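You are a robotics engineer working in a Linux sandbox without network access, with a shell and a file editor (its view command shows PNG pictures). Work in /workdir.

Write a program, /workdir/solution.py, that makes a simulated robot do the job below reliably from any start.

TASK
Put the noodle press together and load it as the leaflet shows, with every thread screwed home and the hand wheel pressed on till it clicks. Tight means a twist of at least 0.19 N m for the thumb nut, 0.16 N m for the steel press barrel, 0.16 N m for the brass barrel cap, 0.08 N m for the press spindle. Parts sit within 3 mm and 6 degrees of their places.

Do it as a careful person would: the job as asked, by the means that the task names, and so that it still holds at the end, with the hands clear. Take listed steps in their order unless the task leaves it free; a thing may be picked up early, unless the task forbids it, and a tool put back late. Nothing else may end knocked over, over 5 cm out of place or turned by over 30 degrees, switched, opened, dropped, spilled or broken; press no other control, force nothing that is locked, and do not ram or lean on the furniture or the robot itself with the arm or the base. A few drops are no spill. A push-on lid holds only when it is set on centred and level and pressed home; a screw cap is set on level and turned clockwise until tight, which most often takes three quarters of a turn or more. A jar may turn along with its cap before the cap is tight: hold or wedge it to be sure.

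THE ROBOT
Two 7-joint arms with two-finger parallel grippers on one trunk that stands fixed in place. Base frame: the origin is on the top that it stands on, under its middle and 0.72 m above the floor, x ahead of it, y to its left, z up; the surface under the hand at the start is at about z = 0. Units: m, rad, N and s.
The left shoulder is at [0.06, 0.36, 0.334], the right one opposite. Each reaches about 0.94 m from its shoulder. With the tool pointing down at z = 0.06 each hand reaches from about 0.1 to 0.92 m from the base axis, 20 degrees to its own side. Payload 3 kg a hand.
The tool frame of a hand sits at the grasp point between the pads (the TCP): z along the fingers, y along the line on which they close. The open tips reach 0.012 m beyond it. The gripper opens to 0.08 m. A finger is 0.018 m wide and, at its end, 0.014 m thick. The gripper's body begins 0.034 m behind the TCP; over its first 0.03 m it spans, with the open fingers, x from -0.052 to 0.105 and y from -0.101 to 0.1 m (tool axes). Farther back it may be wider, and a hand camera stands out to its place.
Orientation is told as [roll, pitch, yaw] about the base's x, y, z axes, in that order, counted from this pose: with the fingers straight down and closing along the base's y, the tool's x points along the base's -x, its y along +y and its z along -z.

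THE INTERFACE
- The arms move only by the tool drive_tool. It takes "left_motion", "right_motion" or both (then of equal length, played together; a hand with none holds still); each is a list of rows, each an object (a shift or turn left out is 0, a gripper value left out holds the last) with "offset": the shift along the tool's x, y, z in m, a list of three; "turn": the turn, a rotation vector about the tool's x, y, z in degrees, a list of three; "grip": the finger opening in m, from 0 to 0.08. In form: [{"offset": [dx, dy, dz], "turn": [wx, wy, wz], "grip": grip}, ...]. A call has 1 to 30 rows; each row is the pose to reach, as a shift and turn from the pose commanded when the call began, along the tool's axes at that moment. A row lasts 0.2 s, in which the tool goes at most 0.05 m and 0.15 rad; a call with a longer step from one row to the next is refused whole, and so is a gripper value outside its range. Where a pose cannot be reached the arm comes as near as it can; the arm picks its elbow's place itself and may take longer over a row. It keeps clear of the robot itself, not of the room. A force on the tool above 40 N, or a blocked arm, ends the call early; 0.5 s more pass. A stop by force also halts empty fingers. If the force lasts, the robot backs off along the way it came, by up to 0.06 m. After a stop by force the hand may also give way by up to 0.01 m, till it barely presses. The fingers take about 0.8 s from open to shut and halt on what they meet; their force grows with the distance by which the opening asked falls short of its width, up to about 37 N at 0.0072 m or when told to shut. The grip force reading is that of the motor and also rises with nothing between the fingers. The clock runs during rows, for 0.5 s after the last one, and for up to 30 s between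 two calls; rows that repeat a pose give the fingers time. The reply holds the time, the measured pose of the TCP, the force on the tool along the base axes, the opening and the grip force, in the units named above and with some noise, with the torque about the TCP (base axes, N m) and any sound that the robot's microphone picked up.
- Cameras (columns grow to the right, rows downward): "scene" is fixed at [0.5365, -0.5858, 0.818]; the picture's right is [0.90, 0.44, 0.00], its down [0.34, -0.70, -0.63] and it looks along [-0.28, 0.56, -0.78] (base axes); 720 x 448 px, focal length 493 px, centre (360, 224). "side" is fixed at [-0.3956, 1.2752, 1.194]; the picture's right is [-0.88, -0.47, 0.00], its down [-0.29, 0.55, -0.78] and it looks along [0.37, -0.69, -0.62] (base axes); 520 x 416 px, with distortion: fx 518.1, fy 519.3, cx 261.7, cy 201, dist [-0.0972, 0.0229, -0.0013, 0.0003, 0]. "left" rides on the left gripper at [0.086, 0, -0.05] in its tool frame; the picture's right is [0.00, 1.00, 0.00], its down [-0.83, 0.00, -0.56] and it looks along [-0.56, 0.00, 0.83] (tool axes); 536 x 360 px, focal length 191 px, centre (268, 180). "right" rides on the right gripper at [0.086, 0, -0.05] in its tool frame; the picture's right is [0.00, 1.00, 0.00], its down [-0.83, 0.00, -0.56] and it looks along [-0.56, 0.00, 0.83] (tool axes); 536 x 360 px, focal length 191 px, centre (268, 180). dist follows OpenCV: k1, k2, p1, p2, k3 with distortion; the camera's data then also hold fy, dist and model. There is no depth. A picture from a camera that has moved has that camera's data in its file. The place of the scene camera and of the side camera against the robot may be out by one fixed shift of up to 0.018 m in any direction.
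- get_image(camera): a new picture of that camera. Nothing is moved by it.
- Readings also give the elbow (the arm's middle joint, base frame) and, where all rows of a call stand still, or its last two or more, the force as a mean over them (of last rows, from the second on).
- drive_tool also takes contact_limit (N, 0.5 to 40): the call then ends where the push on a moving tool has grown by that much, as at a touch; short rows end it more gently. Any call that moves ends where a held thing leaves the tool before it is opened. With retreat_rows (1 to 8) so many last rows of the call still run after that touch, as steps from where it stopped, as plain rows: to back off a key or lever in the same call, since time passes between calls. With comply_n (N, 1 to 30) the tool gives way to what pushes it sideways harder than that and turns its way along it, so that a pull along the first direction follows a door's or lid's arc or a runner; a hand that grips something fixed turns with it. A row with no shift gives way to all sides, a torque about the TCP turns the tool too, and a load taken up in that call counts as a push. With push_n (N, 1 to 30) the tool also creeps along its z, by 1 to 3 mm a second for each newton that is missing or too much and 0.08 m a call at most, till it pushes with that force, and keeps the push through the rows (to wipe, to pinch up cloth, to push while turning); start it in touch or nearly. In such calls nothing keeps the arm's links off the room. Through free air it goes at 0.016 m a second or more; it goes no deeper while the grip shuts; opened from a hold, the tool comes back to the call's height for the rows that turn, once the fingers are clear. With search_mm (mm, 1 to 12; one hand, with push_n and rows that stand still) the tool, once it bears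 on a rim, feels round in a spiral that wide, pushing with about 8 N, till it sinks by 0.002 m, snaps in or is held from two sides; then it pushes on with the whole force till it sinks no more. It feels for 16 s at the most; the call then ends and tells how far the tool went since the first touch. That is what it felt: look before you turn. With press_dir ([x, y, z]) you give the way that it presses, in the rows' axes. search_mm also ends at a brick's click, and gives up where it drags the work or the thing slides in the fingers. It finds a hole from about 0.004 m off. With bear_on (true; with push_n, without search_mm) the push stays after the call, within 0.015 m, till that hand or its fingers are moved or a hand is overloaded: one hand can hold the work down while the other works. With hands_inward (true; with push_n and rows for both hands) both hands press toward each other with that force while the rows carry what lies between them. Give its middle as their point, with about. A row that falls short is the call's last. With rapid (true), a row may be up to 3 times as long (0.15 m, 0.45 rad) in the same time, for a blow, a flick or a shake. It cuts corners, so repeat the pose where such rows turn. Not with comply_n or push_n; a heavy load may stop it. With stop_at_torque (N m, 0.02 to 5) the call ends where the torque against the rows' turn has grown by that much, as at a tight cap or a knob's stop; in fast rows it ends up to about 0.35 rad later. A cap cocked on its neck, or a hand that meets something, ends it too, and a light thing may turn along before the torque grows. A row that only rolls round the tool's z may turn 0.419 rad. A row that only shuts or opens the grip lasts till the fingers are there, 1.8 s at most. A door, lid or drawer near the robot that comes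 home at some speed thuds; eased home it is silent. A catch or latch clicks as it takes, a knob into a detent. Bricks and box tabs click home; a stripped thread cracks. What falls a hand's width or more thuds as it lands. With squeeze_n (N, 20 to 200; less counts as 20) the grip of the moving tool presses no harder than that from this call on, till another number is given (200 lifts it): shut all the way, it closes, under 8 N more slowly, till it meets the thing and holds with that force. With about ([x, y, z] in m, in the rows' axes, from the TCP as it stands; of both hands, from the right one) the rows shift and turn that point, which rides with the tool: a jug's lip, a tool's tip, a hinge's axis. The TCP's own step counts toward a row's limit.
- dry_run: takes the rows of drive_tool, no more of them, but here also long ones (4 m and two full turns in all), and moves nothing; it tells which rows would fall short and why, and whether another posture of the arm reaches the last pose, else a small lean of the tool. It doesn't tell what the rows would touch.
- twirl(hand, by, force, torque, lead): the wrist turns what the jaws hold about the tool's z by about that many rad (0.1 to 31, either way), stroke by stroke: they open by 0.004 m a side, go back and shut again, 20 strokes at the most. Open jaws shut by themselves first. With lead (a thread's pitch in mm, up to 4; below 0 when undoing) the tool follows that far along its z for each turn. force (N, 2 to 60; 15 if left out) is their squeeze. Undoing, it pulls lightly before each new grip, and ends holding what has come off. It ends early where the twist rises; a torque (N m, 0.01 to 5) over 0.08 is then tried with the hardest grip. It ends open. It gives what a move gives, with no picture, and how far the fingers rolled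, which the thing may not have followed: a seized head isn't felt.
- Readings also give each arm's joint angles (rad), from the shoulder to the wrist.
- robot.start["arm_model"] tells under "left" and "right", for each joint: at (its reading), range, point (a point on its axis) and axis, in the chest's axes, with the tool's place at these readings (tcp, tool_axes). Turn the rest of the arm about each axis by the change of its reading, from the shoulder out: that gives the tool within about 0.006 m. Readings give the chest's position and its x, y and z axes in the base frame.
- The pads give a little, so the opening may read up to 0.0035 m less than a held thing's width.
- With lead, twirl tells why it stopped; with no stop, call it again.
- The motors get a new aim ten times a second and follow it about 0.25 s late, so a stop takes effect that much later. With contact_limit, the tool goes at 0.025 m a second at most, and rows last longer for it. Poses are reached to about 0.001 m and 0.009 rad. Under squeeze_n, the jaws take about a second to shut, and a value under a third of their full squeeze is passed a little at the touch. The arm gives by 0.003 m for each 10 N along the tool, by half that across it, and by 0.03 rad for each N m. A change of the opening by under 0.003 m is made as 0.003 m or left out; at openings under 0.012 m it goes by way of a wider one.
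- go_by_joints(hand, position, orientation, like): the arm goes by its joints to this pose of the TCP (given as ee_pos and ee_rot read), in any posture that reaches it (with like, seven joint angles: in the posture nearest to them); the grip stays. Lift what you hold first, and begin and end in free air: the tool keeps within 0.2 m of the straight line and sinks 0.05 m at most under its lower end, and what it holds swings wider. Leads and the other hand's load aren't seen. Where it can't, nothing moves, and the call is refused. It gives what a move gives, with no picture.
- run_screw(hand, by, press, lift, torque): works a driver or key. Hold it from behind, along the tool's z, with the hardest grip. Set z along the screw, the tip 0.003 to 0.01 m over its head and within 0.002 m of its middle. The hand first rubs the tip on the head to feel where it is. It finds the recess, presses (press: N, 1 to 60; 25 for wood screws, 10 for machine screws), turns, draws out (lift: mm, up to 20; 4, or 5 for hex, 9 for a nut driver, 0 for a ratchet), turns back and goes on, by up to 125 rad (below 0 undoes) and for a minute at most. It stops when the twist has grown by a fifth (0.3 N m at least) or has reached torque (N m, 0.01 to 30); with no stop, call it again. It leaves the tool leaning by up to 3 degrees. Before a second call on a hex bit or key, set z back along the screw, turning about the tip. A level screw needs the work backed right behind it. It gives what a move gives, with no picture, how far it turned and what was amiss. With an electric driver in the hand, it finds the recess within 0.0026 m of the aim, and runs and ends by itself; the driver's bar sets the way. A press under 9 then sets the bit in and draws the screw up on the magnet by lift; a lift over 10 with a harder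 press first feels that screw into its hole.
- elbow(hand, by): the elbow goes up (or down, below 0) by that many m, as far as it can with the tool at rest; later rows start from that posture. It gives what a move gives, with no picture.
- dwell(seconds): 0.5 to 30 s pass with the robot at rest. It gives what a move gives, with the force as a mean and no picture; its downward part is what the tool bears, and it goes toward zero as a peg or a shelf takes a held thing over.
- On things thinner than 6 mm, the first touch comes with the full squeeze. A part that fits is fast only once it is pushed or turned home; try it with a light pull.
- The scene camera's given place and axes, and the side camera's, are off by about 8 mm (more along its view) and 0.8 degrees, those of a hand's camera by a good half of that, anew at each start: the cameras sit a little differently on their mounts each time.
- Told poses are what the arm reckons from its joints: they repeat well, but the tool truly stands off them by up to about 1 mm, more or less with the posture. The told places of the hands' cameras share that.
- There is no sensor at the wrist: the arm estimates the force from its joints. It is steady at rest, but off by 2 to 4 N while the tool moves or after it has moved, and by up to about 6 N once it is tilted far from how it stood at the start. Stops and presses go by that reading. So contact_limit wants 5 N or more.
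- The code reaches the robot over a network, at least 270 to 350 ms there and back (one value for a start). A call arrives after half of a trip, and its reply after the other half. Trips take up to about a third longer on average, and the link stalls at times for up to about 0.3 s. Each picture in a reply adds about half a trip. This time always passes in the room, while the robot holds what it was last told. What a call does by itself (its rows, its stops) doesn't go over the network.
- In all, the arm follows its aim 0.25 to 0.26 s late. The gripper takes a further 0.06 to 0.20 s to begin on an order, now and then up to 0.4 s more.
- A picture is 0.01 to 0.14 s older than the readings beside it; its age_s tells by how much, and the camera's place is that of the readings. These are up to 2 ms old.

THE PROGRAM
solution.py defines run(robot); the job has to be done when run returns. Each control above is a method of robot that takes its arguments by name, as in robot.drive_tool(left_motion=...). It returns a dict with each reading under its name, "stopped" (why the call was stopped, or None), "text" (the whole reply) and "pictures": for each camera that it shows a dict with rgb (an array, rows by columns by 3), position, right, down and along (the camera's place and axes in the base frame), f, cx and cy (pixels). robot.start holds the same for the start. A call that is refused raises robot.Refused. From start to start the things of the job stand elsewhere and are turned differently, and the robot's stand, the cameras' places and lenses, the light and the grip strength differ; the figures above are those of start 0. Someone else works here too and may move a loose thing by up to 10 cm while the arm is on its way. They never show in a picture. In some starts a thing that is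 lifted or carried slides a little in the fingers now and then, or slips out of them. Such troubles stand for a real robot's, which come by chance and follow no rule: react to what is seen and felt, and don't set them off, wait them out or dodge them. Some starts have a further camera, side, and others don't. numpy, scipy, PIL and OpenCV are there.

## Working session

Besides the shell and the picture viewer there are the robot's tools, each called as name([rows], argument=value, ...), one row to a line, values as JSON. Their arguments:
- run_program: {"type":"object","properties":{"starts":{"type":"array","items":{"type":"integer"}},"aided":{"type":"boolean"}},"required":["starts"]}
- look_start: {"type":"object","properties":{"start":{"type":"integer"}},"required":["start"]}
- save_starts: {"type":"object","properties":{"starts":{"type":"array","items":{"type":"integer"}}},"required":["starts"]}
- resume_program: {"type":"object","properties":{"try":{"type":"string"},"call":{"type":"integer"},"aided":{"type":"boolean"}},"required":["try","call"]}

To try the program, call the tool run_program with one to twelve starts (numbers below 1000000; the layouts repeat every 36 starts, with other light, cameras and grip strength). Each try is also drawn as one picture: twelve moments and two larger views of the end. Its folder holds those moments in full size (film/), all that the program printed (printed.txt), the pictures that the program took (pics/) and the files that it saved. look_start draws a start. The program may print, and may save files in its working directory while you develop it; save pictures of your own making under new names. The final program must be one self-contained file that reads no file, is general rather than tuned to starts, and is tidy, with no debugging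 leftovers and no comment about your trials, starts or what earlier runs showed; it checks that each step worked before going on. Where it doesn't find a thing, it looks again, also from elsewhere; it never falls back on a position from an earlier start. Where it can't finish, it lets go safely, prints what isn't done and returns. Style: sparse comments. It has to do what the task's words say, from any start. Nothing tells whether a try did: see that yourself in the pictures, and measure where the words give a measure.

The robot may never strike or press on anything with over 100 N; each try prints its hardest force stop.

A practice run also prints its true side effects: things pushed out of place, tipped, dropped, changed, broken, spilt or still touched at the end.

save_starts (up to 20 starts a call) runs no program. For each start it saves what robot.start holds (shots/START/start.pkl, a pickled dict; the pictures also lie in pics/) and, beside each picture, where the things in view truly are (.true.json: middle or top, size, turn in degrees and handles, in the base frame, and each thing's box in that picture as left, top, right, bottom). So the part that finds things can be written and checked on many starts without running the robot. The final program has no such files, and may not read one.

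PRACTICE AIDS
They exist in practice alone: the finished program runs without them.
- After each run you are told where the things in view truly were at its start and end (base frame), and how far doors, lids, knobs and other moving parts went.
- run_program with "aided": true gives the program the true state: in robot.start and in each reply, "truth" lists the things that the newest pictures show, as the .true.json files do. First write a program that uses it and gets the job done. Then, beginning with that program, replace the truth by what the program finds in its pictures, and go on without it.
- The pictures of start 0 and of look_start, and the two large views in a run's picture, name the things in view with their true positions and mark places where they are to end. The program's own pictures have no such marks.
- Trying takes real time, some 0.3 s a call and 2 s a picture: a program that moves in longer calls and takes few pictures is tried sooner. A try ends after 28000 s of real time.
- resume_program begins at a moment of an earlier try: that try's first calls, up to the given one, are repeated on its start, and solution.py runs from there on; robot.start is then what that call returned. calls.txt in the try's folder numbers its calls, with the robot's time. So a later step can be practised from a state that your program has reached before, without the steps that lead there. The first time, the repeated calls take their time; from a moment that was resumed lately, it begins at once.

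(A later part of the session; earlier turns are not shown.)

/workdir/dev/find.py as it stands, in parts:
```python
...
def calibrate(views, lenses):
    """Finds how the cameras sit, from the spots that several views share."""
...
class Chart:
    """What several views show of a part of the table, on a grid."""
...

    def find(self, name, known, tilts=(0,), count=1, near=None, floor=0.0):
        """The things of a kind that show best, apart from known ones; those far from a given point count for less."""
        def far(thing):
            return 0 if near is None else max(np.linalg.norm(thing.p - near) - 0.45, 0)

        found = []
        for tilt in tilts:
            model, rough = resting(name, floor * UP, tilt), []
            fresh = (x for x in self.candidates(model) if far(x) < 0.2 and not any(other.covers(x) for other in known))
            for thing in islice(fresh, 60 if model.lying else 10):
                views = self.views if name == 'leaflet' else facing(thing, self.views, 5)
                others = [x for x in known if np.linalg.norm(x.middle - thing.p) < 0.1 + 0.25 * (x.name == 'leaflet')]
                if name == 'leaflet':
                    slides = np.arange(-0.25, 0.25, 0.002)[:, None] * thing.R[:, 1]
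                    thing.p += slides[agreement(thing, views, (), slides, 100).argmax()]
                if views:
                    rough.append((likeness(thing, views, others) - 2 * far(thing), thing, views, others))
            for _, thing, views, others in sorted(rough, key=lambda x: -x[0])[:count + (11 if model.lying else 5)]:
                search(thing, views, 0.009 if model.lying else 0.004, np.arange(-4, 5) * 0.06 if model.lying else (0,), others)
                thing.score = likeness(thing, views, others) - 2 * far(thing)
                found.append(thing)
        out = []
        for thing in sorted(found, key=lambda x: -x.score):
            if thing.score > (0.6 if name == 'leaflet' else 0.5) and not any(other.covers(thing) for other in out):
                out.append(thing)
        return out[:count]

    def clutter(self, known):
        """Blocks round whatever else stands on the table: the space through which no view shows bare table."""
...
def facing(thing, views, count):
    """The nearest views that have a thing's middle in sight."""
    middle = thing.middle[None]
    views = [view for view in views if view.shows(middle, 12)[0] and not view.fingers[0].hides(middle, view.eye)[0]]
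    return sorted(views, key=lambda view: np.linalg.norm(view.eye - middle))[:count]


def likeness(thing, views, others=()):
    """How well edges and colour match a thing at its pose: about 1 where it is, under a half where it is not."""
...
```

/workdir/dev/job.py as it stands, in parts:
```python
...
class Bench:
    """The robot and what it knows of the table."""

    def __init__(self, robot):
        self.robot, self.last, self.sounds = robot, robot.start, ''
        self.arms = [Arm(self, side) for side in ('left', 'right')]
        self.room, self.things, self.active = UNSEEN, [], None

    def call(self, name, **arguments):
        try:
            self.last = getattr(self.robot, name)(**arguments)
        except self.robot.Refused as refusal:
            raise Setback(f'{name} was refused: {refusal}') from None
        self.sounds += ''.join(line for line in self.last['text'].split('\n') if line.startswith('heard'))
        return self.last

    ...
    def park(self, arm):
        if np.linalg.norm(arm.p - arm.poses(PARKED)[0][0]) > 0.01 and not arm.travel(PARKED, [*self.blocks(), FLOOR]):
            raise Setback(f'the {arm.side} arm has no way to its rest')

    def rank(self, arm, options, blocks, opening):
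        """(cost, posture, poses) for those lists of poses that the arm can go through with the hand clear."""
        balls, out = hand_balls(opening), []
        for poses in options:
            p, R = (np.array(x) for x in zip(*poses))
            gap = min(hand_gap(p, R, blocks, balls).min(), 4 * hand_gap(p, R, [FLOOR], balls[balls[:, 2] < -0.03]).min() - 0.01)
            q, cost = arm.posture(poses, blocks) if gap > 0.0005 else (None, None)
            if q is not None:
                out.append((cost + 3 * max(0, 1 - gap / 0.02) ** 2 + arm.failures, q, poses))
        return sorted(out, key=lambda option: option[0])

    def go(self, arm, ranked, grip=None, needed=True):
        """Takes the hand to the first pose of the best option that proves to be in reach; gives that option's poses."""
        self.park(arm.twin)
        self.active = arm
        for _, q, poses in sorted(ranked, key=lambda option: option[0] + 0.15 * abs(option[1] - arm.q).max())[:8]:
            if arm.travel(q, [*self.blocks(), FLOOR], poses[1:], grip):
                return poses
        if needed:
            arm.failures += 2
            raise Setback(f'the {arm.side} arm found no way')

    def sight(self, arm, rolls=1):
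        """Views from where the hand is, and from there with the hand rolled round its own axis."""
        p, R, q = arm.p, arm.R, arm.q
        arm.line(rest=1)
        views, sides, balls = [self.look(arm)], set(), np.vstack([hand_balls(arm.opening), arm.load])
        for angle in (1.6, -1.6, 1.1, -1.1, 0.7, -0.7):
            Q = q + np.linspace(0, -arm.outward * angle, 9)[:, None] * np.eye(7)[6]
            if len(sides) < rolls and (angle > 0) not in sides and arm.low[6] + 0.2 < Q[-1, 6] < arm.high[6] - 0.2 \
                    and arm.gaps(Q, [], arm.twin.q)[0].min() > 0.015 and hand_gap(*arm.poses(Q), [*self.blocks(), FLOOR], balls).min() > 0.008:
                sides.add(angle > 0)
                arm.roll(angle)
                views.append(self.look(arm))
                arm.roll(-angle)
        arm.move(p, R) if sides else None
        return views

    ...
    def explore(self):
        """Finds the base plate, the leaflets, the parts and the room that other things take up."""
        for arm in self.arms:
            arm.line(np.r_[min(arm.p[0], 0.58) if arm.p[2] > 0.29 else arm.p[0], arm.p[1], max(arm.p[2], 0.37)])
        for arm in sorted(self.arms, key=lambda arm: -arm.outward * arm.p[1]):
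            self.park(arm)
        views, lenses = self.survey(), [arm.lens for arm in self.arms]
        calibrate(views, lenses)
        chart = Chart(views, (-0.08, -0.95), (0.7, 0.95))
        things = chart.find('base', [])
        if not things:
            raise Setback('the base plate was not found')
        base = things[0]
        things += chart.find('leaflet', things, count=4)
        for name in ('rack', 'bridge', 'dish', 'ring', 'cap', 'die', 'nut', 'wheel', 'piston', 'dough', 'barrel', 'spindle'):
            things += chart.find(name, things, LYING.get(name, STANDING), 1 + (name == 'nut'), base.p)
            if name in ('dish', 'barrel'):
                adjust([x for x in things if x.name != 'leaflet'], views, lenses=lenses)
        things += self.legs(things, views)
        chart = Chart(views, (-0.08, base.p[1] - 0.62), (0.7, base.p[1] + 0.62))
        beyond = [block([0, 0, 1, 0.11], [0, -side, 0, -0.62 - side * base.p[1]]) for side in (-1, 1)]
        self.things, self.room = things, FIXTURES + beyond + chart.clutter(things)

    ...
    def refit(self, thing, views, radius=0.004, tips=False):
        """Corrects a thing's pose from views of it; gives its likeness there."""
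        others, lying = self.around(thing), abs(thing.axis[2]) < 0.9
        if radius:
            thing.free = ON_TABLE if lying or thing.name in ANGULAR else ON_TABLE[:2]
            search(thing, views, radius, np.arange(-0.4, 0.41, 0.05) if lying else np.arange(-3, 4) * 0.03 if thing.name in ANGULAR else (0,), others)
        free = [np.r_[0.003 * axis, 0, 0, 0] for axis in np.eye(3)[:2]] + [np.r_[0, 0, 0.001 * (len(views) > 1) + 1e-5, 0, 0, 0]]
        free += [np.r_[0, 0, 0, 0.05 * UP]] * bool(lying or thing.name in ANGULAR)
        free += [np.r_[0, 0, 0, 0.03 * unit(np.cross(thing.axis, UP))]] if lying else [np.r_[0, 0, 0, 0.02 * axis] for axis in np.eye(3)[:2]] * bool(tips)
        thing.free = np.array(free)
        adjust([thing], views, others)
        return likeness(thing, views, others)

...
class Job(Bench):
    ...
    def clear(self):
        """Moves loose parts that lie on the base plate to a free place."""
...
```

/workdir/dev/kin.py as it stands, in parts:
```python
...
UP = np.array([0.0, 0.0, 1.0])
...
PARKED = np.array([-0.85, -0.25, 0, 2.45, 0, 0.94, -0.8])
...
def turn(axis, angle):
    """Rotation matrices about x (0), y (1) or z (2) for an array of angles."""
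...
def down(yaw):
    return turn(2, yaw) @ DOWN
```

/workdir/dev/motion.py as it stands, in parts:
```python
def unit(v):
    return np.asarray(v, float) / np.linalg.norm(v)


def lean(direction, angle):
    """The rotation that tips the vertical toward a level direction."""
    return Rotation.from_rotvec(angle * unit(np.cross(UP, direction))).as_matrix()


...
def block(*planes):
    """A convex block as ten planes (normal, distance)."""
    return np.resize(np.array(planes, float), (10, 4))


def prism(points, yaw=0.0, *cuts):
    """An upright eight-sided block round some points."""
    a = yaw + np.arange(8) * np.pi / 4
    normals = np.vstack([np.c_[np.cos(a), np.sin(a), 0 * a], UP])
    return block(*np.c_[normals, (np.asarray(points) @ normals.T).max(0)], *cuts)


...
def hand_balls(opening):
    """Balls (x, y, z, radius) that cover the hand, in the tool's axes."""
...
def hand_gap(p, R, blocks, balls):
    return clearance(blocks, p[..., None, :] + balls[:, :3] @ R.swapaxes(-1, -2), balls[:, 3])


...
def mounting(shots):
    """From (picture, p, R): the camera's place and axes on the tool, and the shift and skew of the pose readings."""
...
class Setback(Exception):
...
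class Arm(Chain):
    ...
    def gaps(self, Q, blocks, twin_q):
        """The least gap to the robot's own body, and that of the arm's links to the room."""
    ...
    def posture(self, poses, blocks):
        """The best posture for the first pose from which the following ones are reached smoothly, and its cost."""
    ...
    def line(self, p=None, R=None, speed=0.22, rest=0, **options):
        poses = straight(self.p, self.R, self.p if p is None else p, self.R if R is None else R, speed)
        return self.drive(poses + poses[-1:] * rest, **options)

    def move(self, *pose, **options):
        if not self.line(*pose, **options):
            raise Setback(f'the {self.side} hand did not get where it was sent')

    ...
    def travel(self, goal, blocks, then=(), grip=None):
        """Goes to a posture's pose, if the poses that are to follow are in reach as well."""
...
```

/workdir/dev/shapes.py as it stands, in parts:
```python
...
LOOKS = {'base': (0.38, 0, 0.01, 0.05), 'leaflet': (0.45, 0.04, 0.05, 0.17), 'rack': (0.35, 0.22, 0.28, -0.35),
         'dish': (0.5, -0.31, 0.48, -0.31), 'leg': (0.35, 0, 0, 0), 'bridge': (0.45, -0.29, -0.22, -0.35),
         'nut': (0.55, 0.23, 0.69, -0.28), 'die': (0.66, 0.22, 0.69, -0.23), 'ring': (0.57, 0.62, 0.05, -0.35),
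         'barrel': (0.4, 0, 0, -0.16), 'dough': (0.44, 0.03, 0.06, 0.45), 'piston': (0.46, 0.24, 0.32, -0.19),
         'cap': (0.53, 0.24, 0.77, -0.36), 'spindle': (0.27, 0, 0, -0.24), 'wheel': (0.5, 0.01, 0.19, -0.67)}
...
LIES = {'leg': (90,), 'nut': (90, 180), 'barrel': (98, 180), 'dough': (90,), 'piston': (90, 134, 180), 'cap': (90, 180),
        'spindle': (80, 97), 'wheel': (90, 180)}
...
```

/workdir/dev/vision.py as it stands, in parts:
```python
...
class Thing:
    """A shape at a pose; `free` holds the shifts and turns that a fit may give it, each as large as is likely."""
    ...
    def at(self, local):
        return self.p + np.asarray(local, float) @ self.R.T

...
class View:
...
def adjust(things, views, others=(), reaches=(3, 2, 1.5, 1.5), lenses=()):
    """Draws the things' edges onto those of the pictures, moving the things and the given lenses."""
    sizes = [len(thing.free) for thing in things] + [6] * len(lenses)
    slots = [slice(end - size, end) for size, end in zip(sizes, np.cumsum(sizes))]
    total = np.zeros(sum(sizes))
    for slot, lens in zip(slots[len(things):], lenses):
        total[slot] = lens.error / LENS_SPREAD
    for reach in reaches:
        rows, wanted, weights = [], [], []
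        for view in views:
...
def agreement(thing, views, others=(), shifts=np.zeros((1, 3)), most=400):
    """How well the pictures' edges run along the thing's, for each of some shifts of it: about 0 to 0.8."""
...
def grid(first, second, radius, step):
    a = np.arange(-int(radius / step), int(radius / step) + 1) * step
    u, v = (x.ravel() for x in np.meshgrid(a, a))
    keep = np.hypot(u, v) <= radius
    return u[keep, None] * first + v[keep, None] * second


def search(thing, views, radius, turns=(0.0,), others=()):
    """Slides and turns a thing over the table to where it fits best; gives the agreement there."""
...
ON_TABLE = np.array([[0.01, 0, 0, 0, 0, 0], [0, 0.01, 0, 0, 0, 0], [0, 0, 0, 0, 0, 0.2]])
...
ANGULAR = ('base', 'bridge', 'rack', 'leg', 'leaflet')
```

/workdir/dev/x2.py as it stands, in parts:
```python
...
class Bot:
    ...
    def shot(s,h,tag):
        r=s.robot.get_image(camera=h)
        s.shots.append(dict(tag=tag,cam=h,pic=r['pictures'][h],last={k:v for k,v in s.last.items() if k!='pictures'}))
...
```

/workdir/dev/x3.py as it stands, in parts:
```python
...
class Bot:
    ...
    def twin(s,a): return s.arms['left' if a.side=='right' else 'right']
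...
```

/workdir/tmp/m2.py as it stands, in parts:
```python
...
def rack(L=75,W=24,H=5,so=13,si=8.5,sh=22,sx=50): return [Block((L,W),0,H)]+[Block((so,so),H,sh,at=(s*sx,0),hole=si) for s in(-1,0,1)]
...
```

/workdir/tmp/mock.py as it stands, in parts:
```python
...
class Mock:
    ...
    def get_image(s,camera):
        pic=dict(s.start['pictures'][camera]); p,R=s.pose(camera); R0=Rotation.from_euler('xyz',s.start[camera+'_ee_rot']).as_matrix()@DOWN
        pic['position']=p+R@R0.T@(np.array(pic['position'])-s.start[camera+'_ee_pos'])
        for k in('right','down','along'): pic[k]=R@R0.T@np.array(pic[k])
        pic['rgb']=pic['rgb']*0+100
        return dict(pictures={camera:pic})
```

```bash
cd /workdir && cat > dev/bench.py <<'EOF'


CIRCLE = np.arange(24) * np.pi / 12
TABLE = (-0.08, -0.95), (0.7, 0.95)
FLOOR = block([0, 0, 1, 0])
FIXTURES = [block([-1, 0, 0, -0.74]), prism([[-0.112, -0.03, 0.1], [-0.112, 0.03, 0], [0.052, -0.03, 0], [0.052, 0.03, 0]]),
            prism([[x, y, 0.055] for x in (-0.055, 0.035) for y in (-0.045, 0.045)])]
UNSEEN = [block([0, 0, 1, 0.11]), block([0, 0, 1, 0.25], [-0.74, 0, 0.67, -0.318]), block([-1, 0, 0, -0.78])]
SURVEY = ((-0.9, 0.36, 0.24, 0, 0.45), (-0.1, 0.36, 0.24, 0, 0.45), (0.7, 0.36, 0.24, 0, 0.45), (1.3, 0.36, 0.24, 0, 0.45),
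          (1.1, 0.42, 0.24, 3, 0), (0.6, 0.46, 0.26, 3, 0), (-0.2, 0.42, 0.26, 3, 0), (-0.9, 0.42, 0.24, 1.5, 0.2))


class Bench:
    """The robot and what it knows of the table."""

    def __init__(self, robot):
        self.robot, self.last, self.sounds = robot, robot.start, ''
        self.arms = [Arm(self, side) for side in ('left', 'right')]
        self.room, self.things, self.active, self.surveys = UNSEEN, [], None, 0

    def call(self, name, **arguments):
        try:
            self.last = getattr(self.robot, name)(**arguments)
        except self.robot.Refused as refusal:
            raise Setback(f'{name} was refused: {refusal}') from None
        self.sounds += ''.join(line for line in self.last['text'].split('\n') if line.startswith('heard'))
        return self.last

    def ask(self, name, **arguments):
        return getattr(self.robot, name)(**arguments)['text']

    def picture(self, arm):
        return self.robot.get_image(camera=arm.side)['pictures'][arm.side]

    def look(self, arm):
        return View(self.picture(arm), arm.lens, arm.mount, arm.opening)

    def named(self, name):
        return next(thing for thing in self.things if thing.name == name)

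    def around(self, thing):
        return [x for x in self.things if x is not thing and np.linalg.norm(x.middle - thing.middle) < 0.15 + 0.2 * (x.name == 'leaflet')]

    def blocks(self, *skipped):
        skipped += tuple(arm.held for arm in self.arms)
        return np.array(self.room + [b for thing in self.things if thing not in skipped for b in thing.blocks()])

    def park(self, arm):
        if np.linalg.norm(arm.p - arm.poses(PARKED)[0][0]) > 0.02 and not arm.travel(PARKED, [*self.blocks(), FLOOR]):
            raise Setback(f'the {arm.side} arm has no way to its rest')

    def rank(self, arm, options, blocks, opening):
        """(cost, posture, poses) for those lists of poses that the arm can go through with the hand clear."""
        balls, out = hand_balls(opening), []
        for poses in options:
            p, R = (np.array(x) for x in zip(*poses))
            gap = min(hand_gap(p, R, blocks, balls).min(), 4 * hand_gap(p, R, [FLOOR], balls[balls[:, 2] < -0.03]).min() - 0.01)
            q, cost = arm.posture(poses, blocks) if gap > 0.0005 else (None, None)
            if q is not None:
                out.append((cost + 3 * max(0, 1 - gap / 0.02) ** 2 + arm.failures, q, poses))
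        return sorted(out, key=lambda option: option[0])

    def choose(self, options, blocks, opening):
        """The arm that suits some options best, with its ranking of them."""
        ranked = {arm: self.rank(arm, options, blocks, opening) for arm in self.arms}
        return min(ranked.items(), key=lambda x: (x[1][0][0] if x[1] else np.inf) + 2 * (x[0] is not self.active))

    def go(self, arm, ranked, grip=None, needed=True):
        """Takes the hand to the first pose of the best option that proves to be in reach; gives that option's poses."""
        if ranked:
            self.park(arm.twin)
            self.active = arm
        for _, q, poses in sorted(ranked, key=lambda option: option[0] + 0.15 * abs(option[1] - arm.q).max())[:8]:
            if arm.travel(q, [*self.blocks(), FLOOR], poses[1:], grip):
                return poses
        if needed:
            arm.failures += 2
            raise Setback(f'the {arm.side} arm found no way')

    def sight(self, arm, rolls=1):
        """Views from where the hand is, and from there with the hand rolled round its own axis."""
        p, R, q = arm.p, arm.R, arm.q
        arm.line(rest=1)
        views, sides, balls = [self.look(arm)], set(), np.vstack([hand_balls(arm.opening), arm.load])
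        for angle in (1.6, -1.6, 1.1, -1.1, 0.7, -0.7):
            Q = q + np.linspace(0, -arm.outward * angle, 9)[:, None] * np.eye(7)[6]
            if len(sides) < rolls and (angle > 0) not in sides and arm.low[6] + 0.2 < Q[-1, 6] < arm.high[6] - 0.2 \
                    and arm.gaps(Q, [], arm.twin.q)[0].min() > 0.015 and hand_gap(*arm.poses(Q), [*self.blocks(), FLOOR], balls).min() > 0.008:
                sides.add(angle > 0)
                arm.roll(angle)
                views.append(self.look(arm))
                arm.roll(-angle)
        if sides:
            arm.move(p, R)
        return views

    def survey(self):
        """Views of the whole table from both hands, from other places each time."""
        room, self.room, views = self.room, UNSEEN, []
        try:
            for arm in self.arms:
                self.park(arm.twin)
                shots, self.active = [], arm
                for swing, radius, z, roll, tilt in SURVEY:
                    way = -arm.outward * swing + 0.3 * np.sin(2 * self.surveys)
                    pose = arm.shoulder * [1, 1, 0] + [radius * np.cos(way), radius * np.sin(way), z], down(way - arm.outward * roll) @ turn(1, tilt)
                    q, _ = arm.posture([pose], self.blocks())
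                    if q is not None and arm.travel(q, self.blocks(), grip=0.08):
                        arm.line(rest=1)
                        shots.append((self.picture(arm), arm.p, arm.R))
                if arm.mount is None:
                    arm.mount, arm.shift, arm.skew = mounting(shots)
                    arm.lens.grey = np.median([shot[0]['rgb'][:240:8, ::8] for shot in shots], axis=(0, 1, 2))
                views += [View(shot[0], arm.lens, arm.mount) for shot in shots]
        finally:
            self.room, self.surveys = room, self.surveys + 1
        return views

    def overlook(self, point):
        """Views of the table round a point, from four sides."""
        views = []
        for way in np.arange(4) * np.pi / 2:
            options = [[(point * [1, 1, 0] + turn(2, way + aside) @ [-reach, 0, z], down(way + aside) @ turn(1, tilt))]
                       for aside in (-0.5, 0, 0.5) for z in (0.24, 0.27) for reach, tilt in ((0.03, 0), (0.1, 0), (0.12, 0.45), (0.2, 0.45))]
            if self.go(self.active, self.rank(self.active, options, self.blocks(), 0.08), 0.08, False):
                views += self.sight(self.active, 0)
        return views

    def peer(self, point):
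        """Views of a point from close by."""
        for distance, tilt in ((0.08, 0), (0.1, 0.5), (0.15, 0), (0.15, 0.7)):
            hands = [down(yaw) @ turn(1, tilt) for yaw in CIRCLE[::2]]
            if self.go(*self.choose([[(point - distance * R[:, 2], R)] for R in hands], self.blocks(), 0.08), 0.08, False):
                return self.sight(self.active, 2)
        return []

    def explore(self):
        """Finds the base plate, the leaflets, the parts and the room that other things take up."""
        for arm in self.arms:
            arm.line(np.r_[min(arm.p[0], 0.58) if arm.p[2] > 0.29 else arm.p[0], arm.p[1], max(arm.p[2], 0.37)])
        for arm in sorted(self.arms, key=lambda arm: -arm.outward * arm.p[1]):
            self.park(arm)
        views, lenses = self.survey(), [arm.lens for arm in self.arms]
        calibrate(views, lenses)
        chart = Chart(views, *TABLE)
        things = chart.find('base', [])
        if not things:
            raise Setback('the base plate was not found')
        base = things[0]
        things += chart.find('leaflet', things, count=4)
        for name in ('rack', 'bridge', 'dish', 'ring', 'cap', 'die', 'nut', 'wheel', 'piston', 'dough', 'barrel', 'spindle'):
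            things += chart.find(name, things, LIES[name] if name == 'spindle' else (0,), 1 + (name == 'nut'), base.p)
            if name in ('dish', 'barrel'):
                adjust([x for x in things if x.name != 'leaflet'], views, lenses=lenses)
        things += [leg for rack in things if rack.name == 'rack' for leg in racked(rack, views)[:2]]
        chart = Chart(views, (-0.08, base.p[1] - 0.62), (0.7, base.p[1] + 0.62))
        beyond = [block([0, 0, 1, 0.11], [0, -side, 0, -0.62 - side * base.p[1]]) for side in (-1, 1)]
        self.things, self.room = things, FIXTURES + beyond + chart.clutter(things)

    def tune(self, arm):
        """Measures the camera's place on the hand more finely, from close above the base plate or a large part."""
        for target in [x for x in self.things if x.name in ('base', 'bridge', 'dish', 'cap') and not arm.lens.tuned]:
            options = [[(target.p + z * UP, down(yaw)) for z in (0.15, 0.075)] for yaw in CIRCLE]
            ranked = [(cost + abs(q[6] + 0.8), q, poses) for cost, q, poses in self.rank(arm, options, self.blocks(), 0.08) if cost < 4]
            views = []
            for pose in self.go(arm, ranked, 0.08, False) or ():
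                arm.move(*pose)
                views += self.sight(arm, 2)
            if views:
                near = [x for x in self.things if x.name not in ('leaflet', 'spindle') and np.linalg.norm(x.p - target.p) < 0.3]
                adjust(near, views, [x for x in self.things if x.name in ('leaflet', 'barrel')], (4, 3, 2, 1.5, 1.5), [arm.lens])
                arm.lens.tuned = True
                return

    def refit(self, thing, views, radius=0.004, tips=False):
        """Corrects a thing's pose from views of it; gives its likeness there."""
        others, turning = self.around(thing), thing.lying or thing.name in ANGULAR
        if radius:
            thing.free = ON_TABLE if turning else ON_TABLE[:2]
            search(thing, views, radius, np.arange(-0.4, 0.41, 0.05) if thing.lying else np.arange(-3, 4) * 0.03 if turning else (0,), others)
        free = [np.r_[0.003 * axis, 0, 0, 0] for axis in np.eye(3)[:2]] + [np.r_[0, 0, 0.001 * (len(views) > 1) + 1e-5, 0, 0, 0]]
        free += [np.r_[0, 0, 0, 0.05 * UP]] * bool(turning)
        if thing.lying:
            free += [np.r_[0, 0, 0, 0.03 * unit(np.cross(thing.axis, UP))]]
        elif tips:
            free += [np.r_[0, 0, 0, 0.02 * axis] for axis in np.eye(3)[:2]]
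        thing.free = np.array(free)
        adjust([thing], views, others)
        return likeness(thing, views, others)
EOF
cat >> dev/find.py <<'EOF'


def racked(rack, views):
    """Legs for the sockets of the rack, those that show best first."""
    legs = [Thing('leg', rack.at([x, 0, 0.005]), rack.R) for x in (-0.05, 0, 0.05)]
    for leg in legs:
        leg.score = agreement(leg, facing(leg, views, 6), [rack])[0] / LOOKS['leg'][0]
    return sorted(legs, key=lambda leg: -leg.score)


def perched(like, heights, views, others):
    """The best pose near that of a thing, for one that may be tipped and rest on others at about one of some heights."""
    views, guesses = facing(like, views, 4), []
    shifts = np.vstack([grid(*np.eye(3)[:2], 0.036, 0.002) + z * UP for z in (-0.003, 0, 0.003)])
    tips = [np.eye(3)] + [lean(turn(2, way)[0], angle) for angle in (0.15, 0.3, 0.45) for way in np.arange(8) * np.pi / 4]
    spins = np.arange(-3, 4) * 0.08 if like.name == 'bridge' else (0,)
    for z, tip, spin in product(heights, tips[:9] if len(spins) > 1 else tips, spins):
        thing = Thing(like.name, like.p + z * UP, tip @ turn(2, spin) @ like.R)
        scores = agreement(thing, views, others, shifts, 60)
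        thing.p, thing.score = thing.p + shifts[scores.argmax()], scores.max()
        guesses.append(thing)
    guesses = sorted(guesses, key=lambda x: -x.score)[:10] if views else []
    for thing in guesses:
        thing.free = np.diag([0.003, 0.003, 0.003, 0.08, 0.08, 0.08 * (thing.name in ANGULAR)])
        adjust([thing], views, others)
        thing.score = likeness(thing, views, others)
    return sorted(guesses, key=lambda x: -x.score)[:1]
EOF
python3 - <<'EOF'
p='/workdir/dev/find.py'; s=open(p).read()
s=s.replace("count=1, near=None, floor=0.0):","count=1, near=None, floor=0.0, least=0.5):").replace("thing.score > (0.6 if name == 'leaflet' else 0.5) and","thing.score > least and")
open(p,'w').write(s)
p='/workdir/dev/bench.py'; s=open(p).read()
s=s.replace("things, count=4)","things, count=4, least=0.6)")
open(p,'w').write(s)
EOF
cat > mk.sh <<'EOF'
#!/bin/sh
cd /workdir; cat dev/kin.py dev/motion.py dev/vision.py dev/shapes.py dev/find.py dev/bench.py dev/job.py ${1:+dev/harness.py} $2 > solution.py; python3 -m py_compile solution.py && wc -l solution.py
EOF
echo ok
```

```text
ok
```

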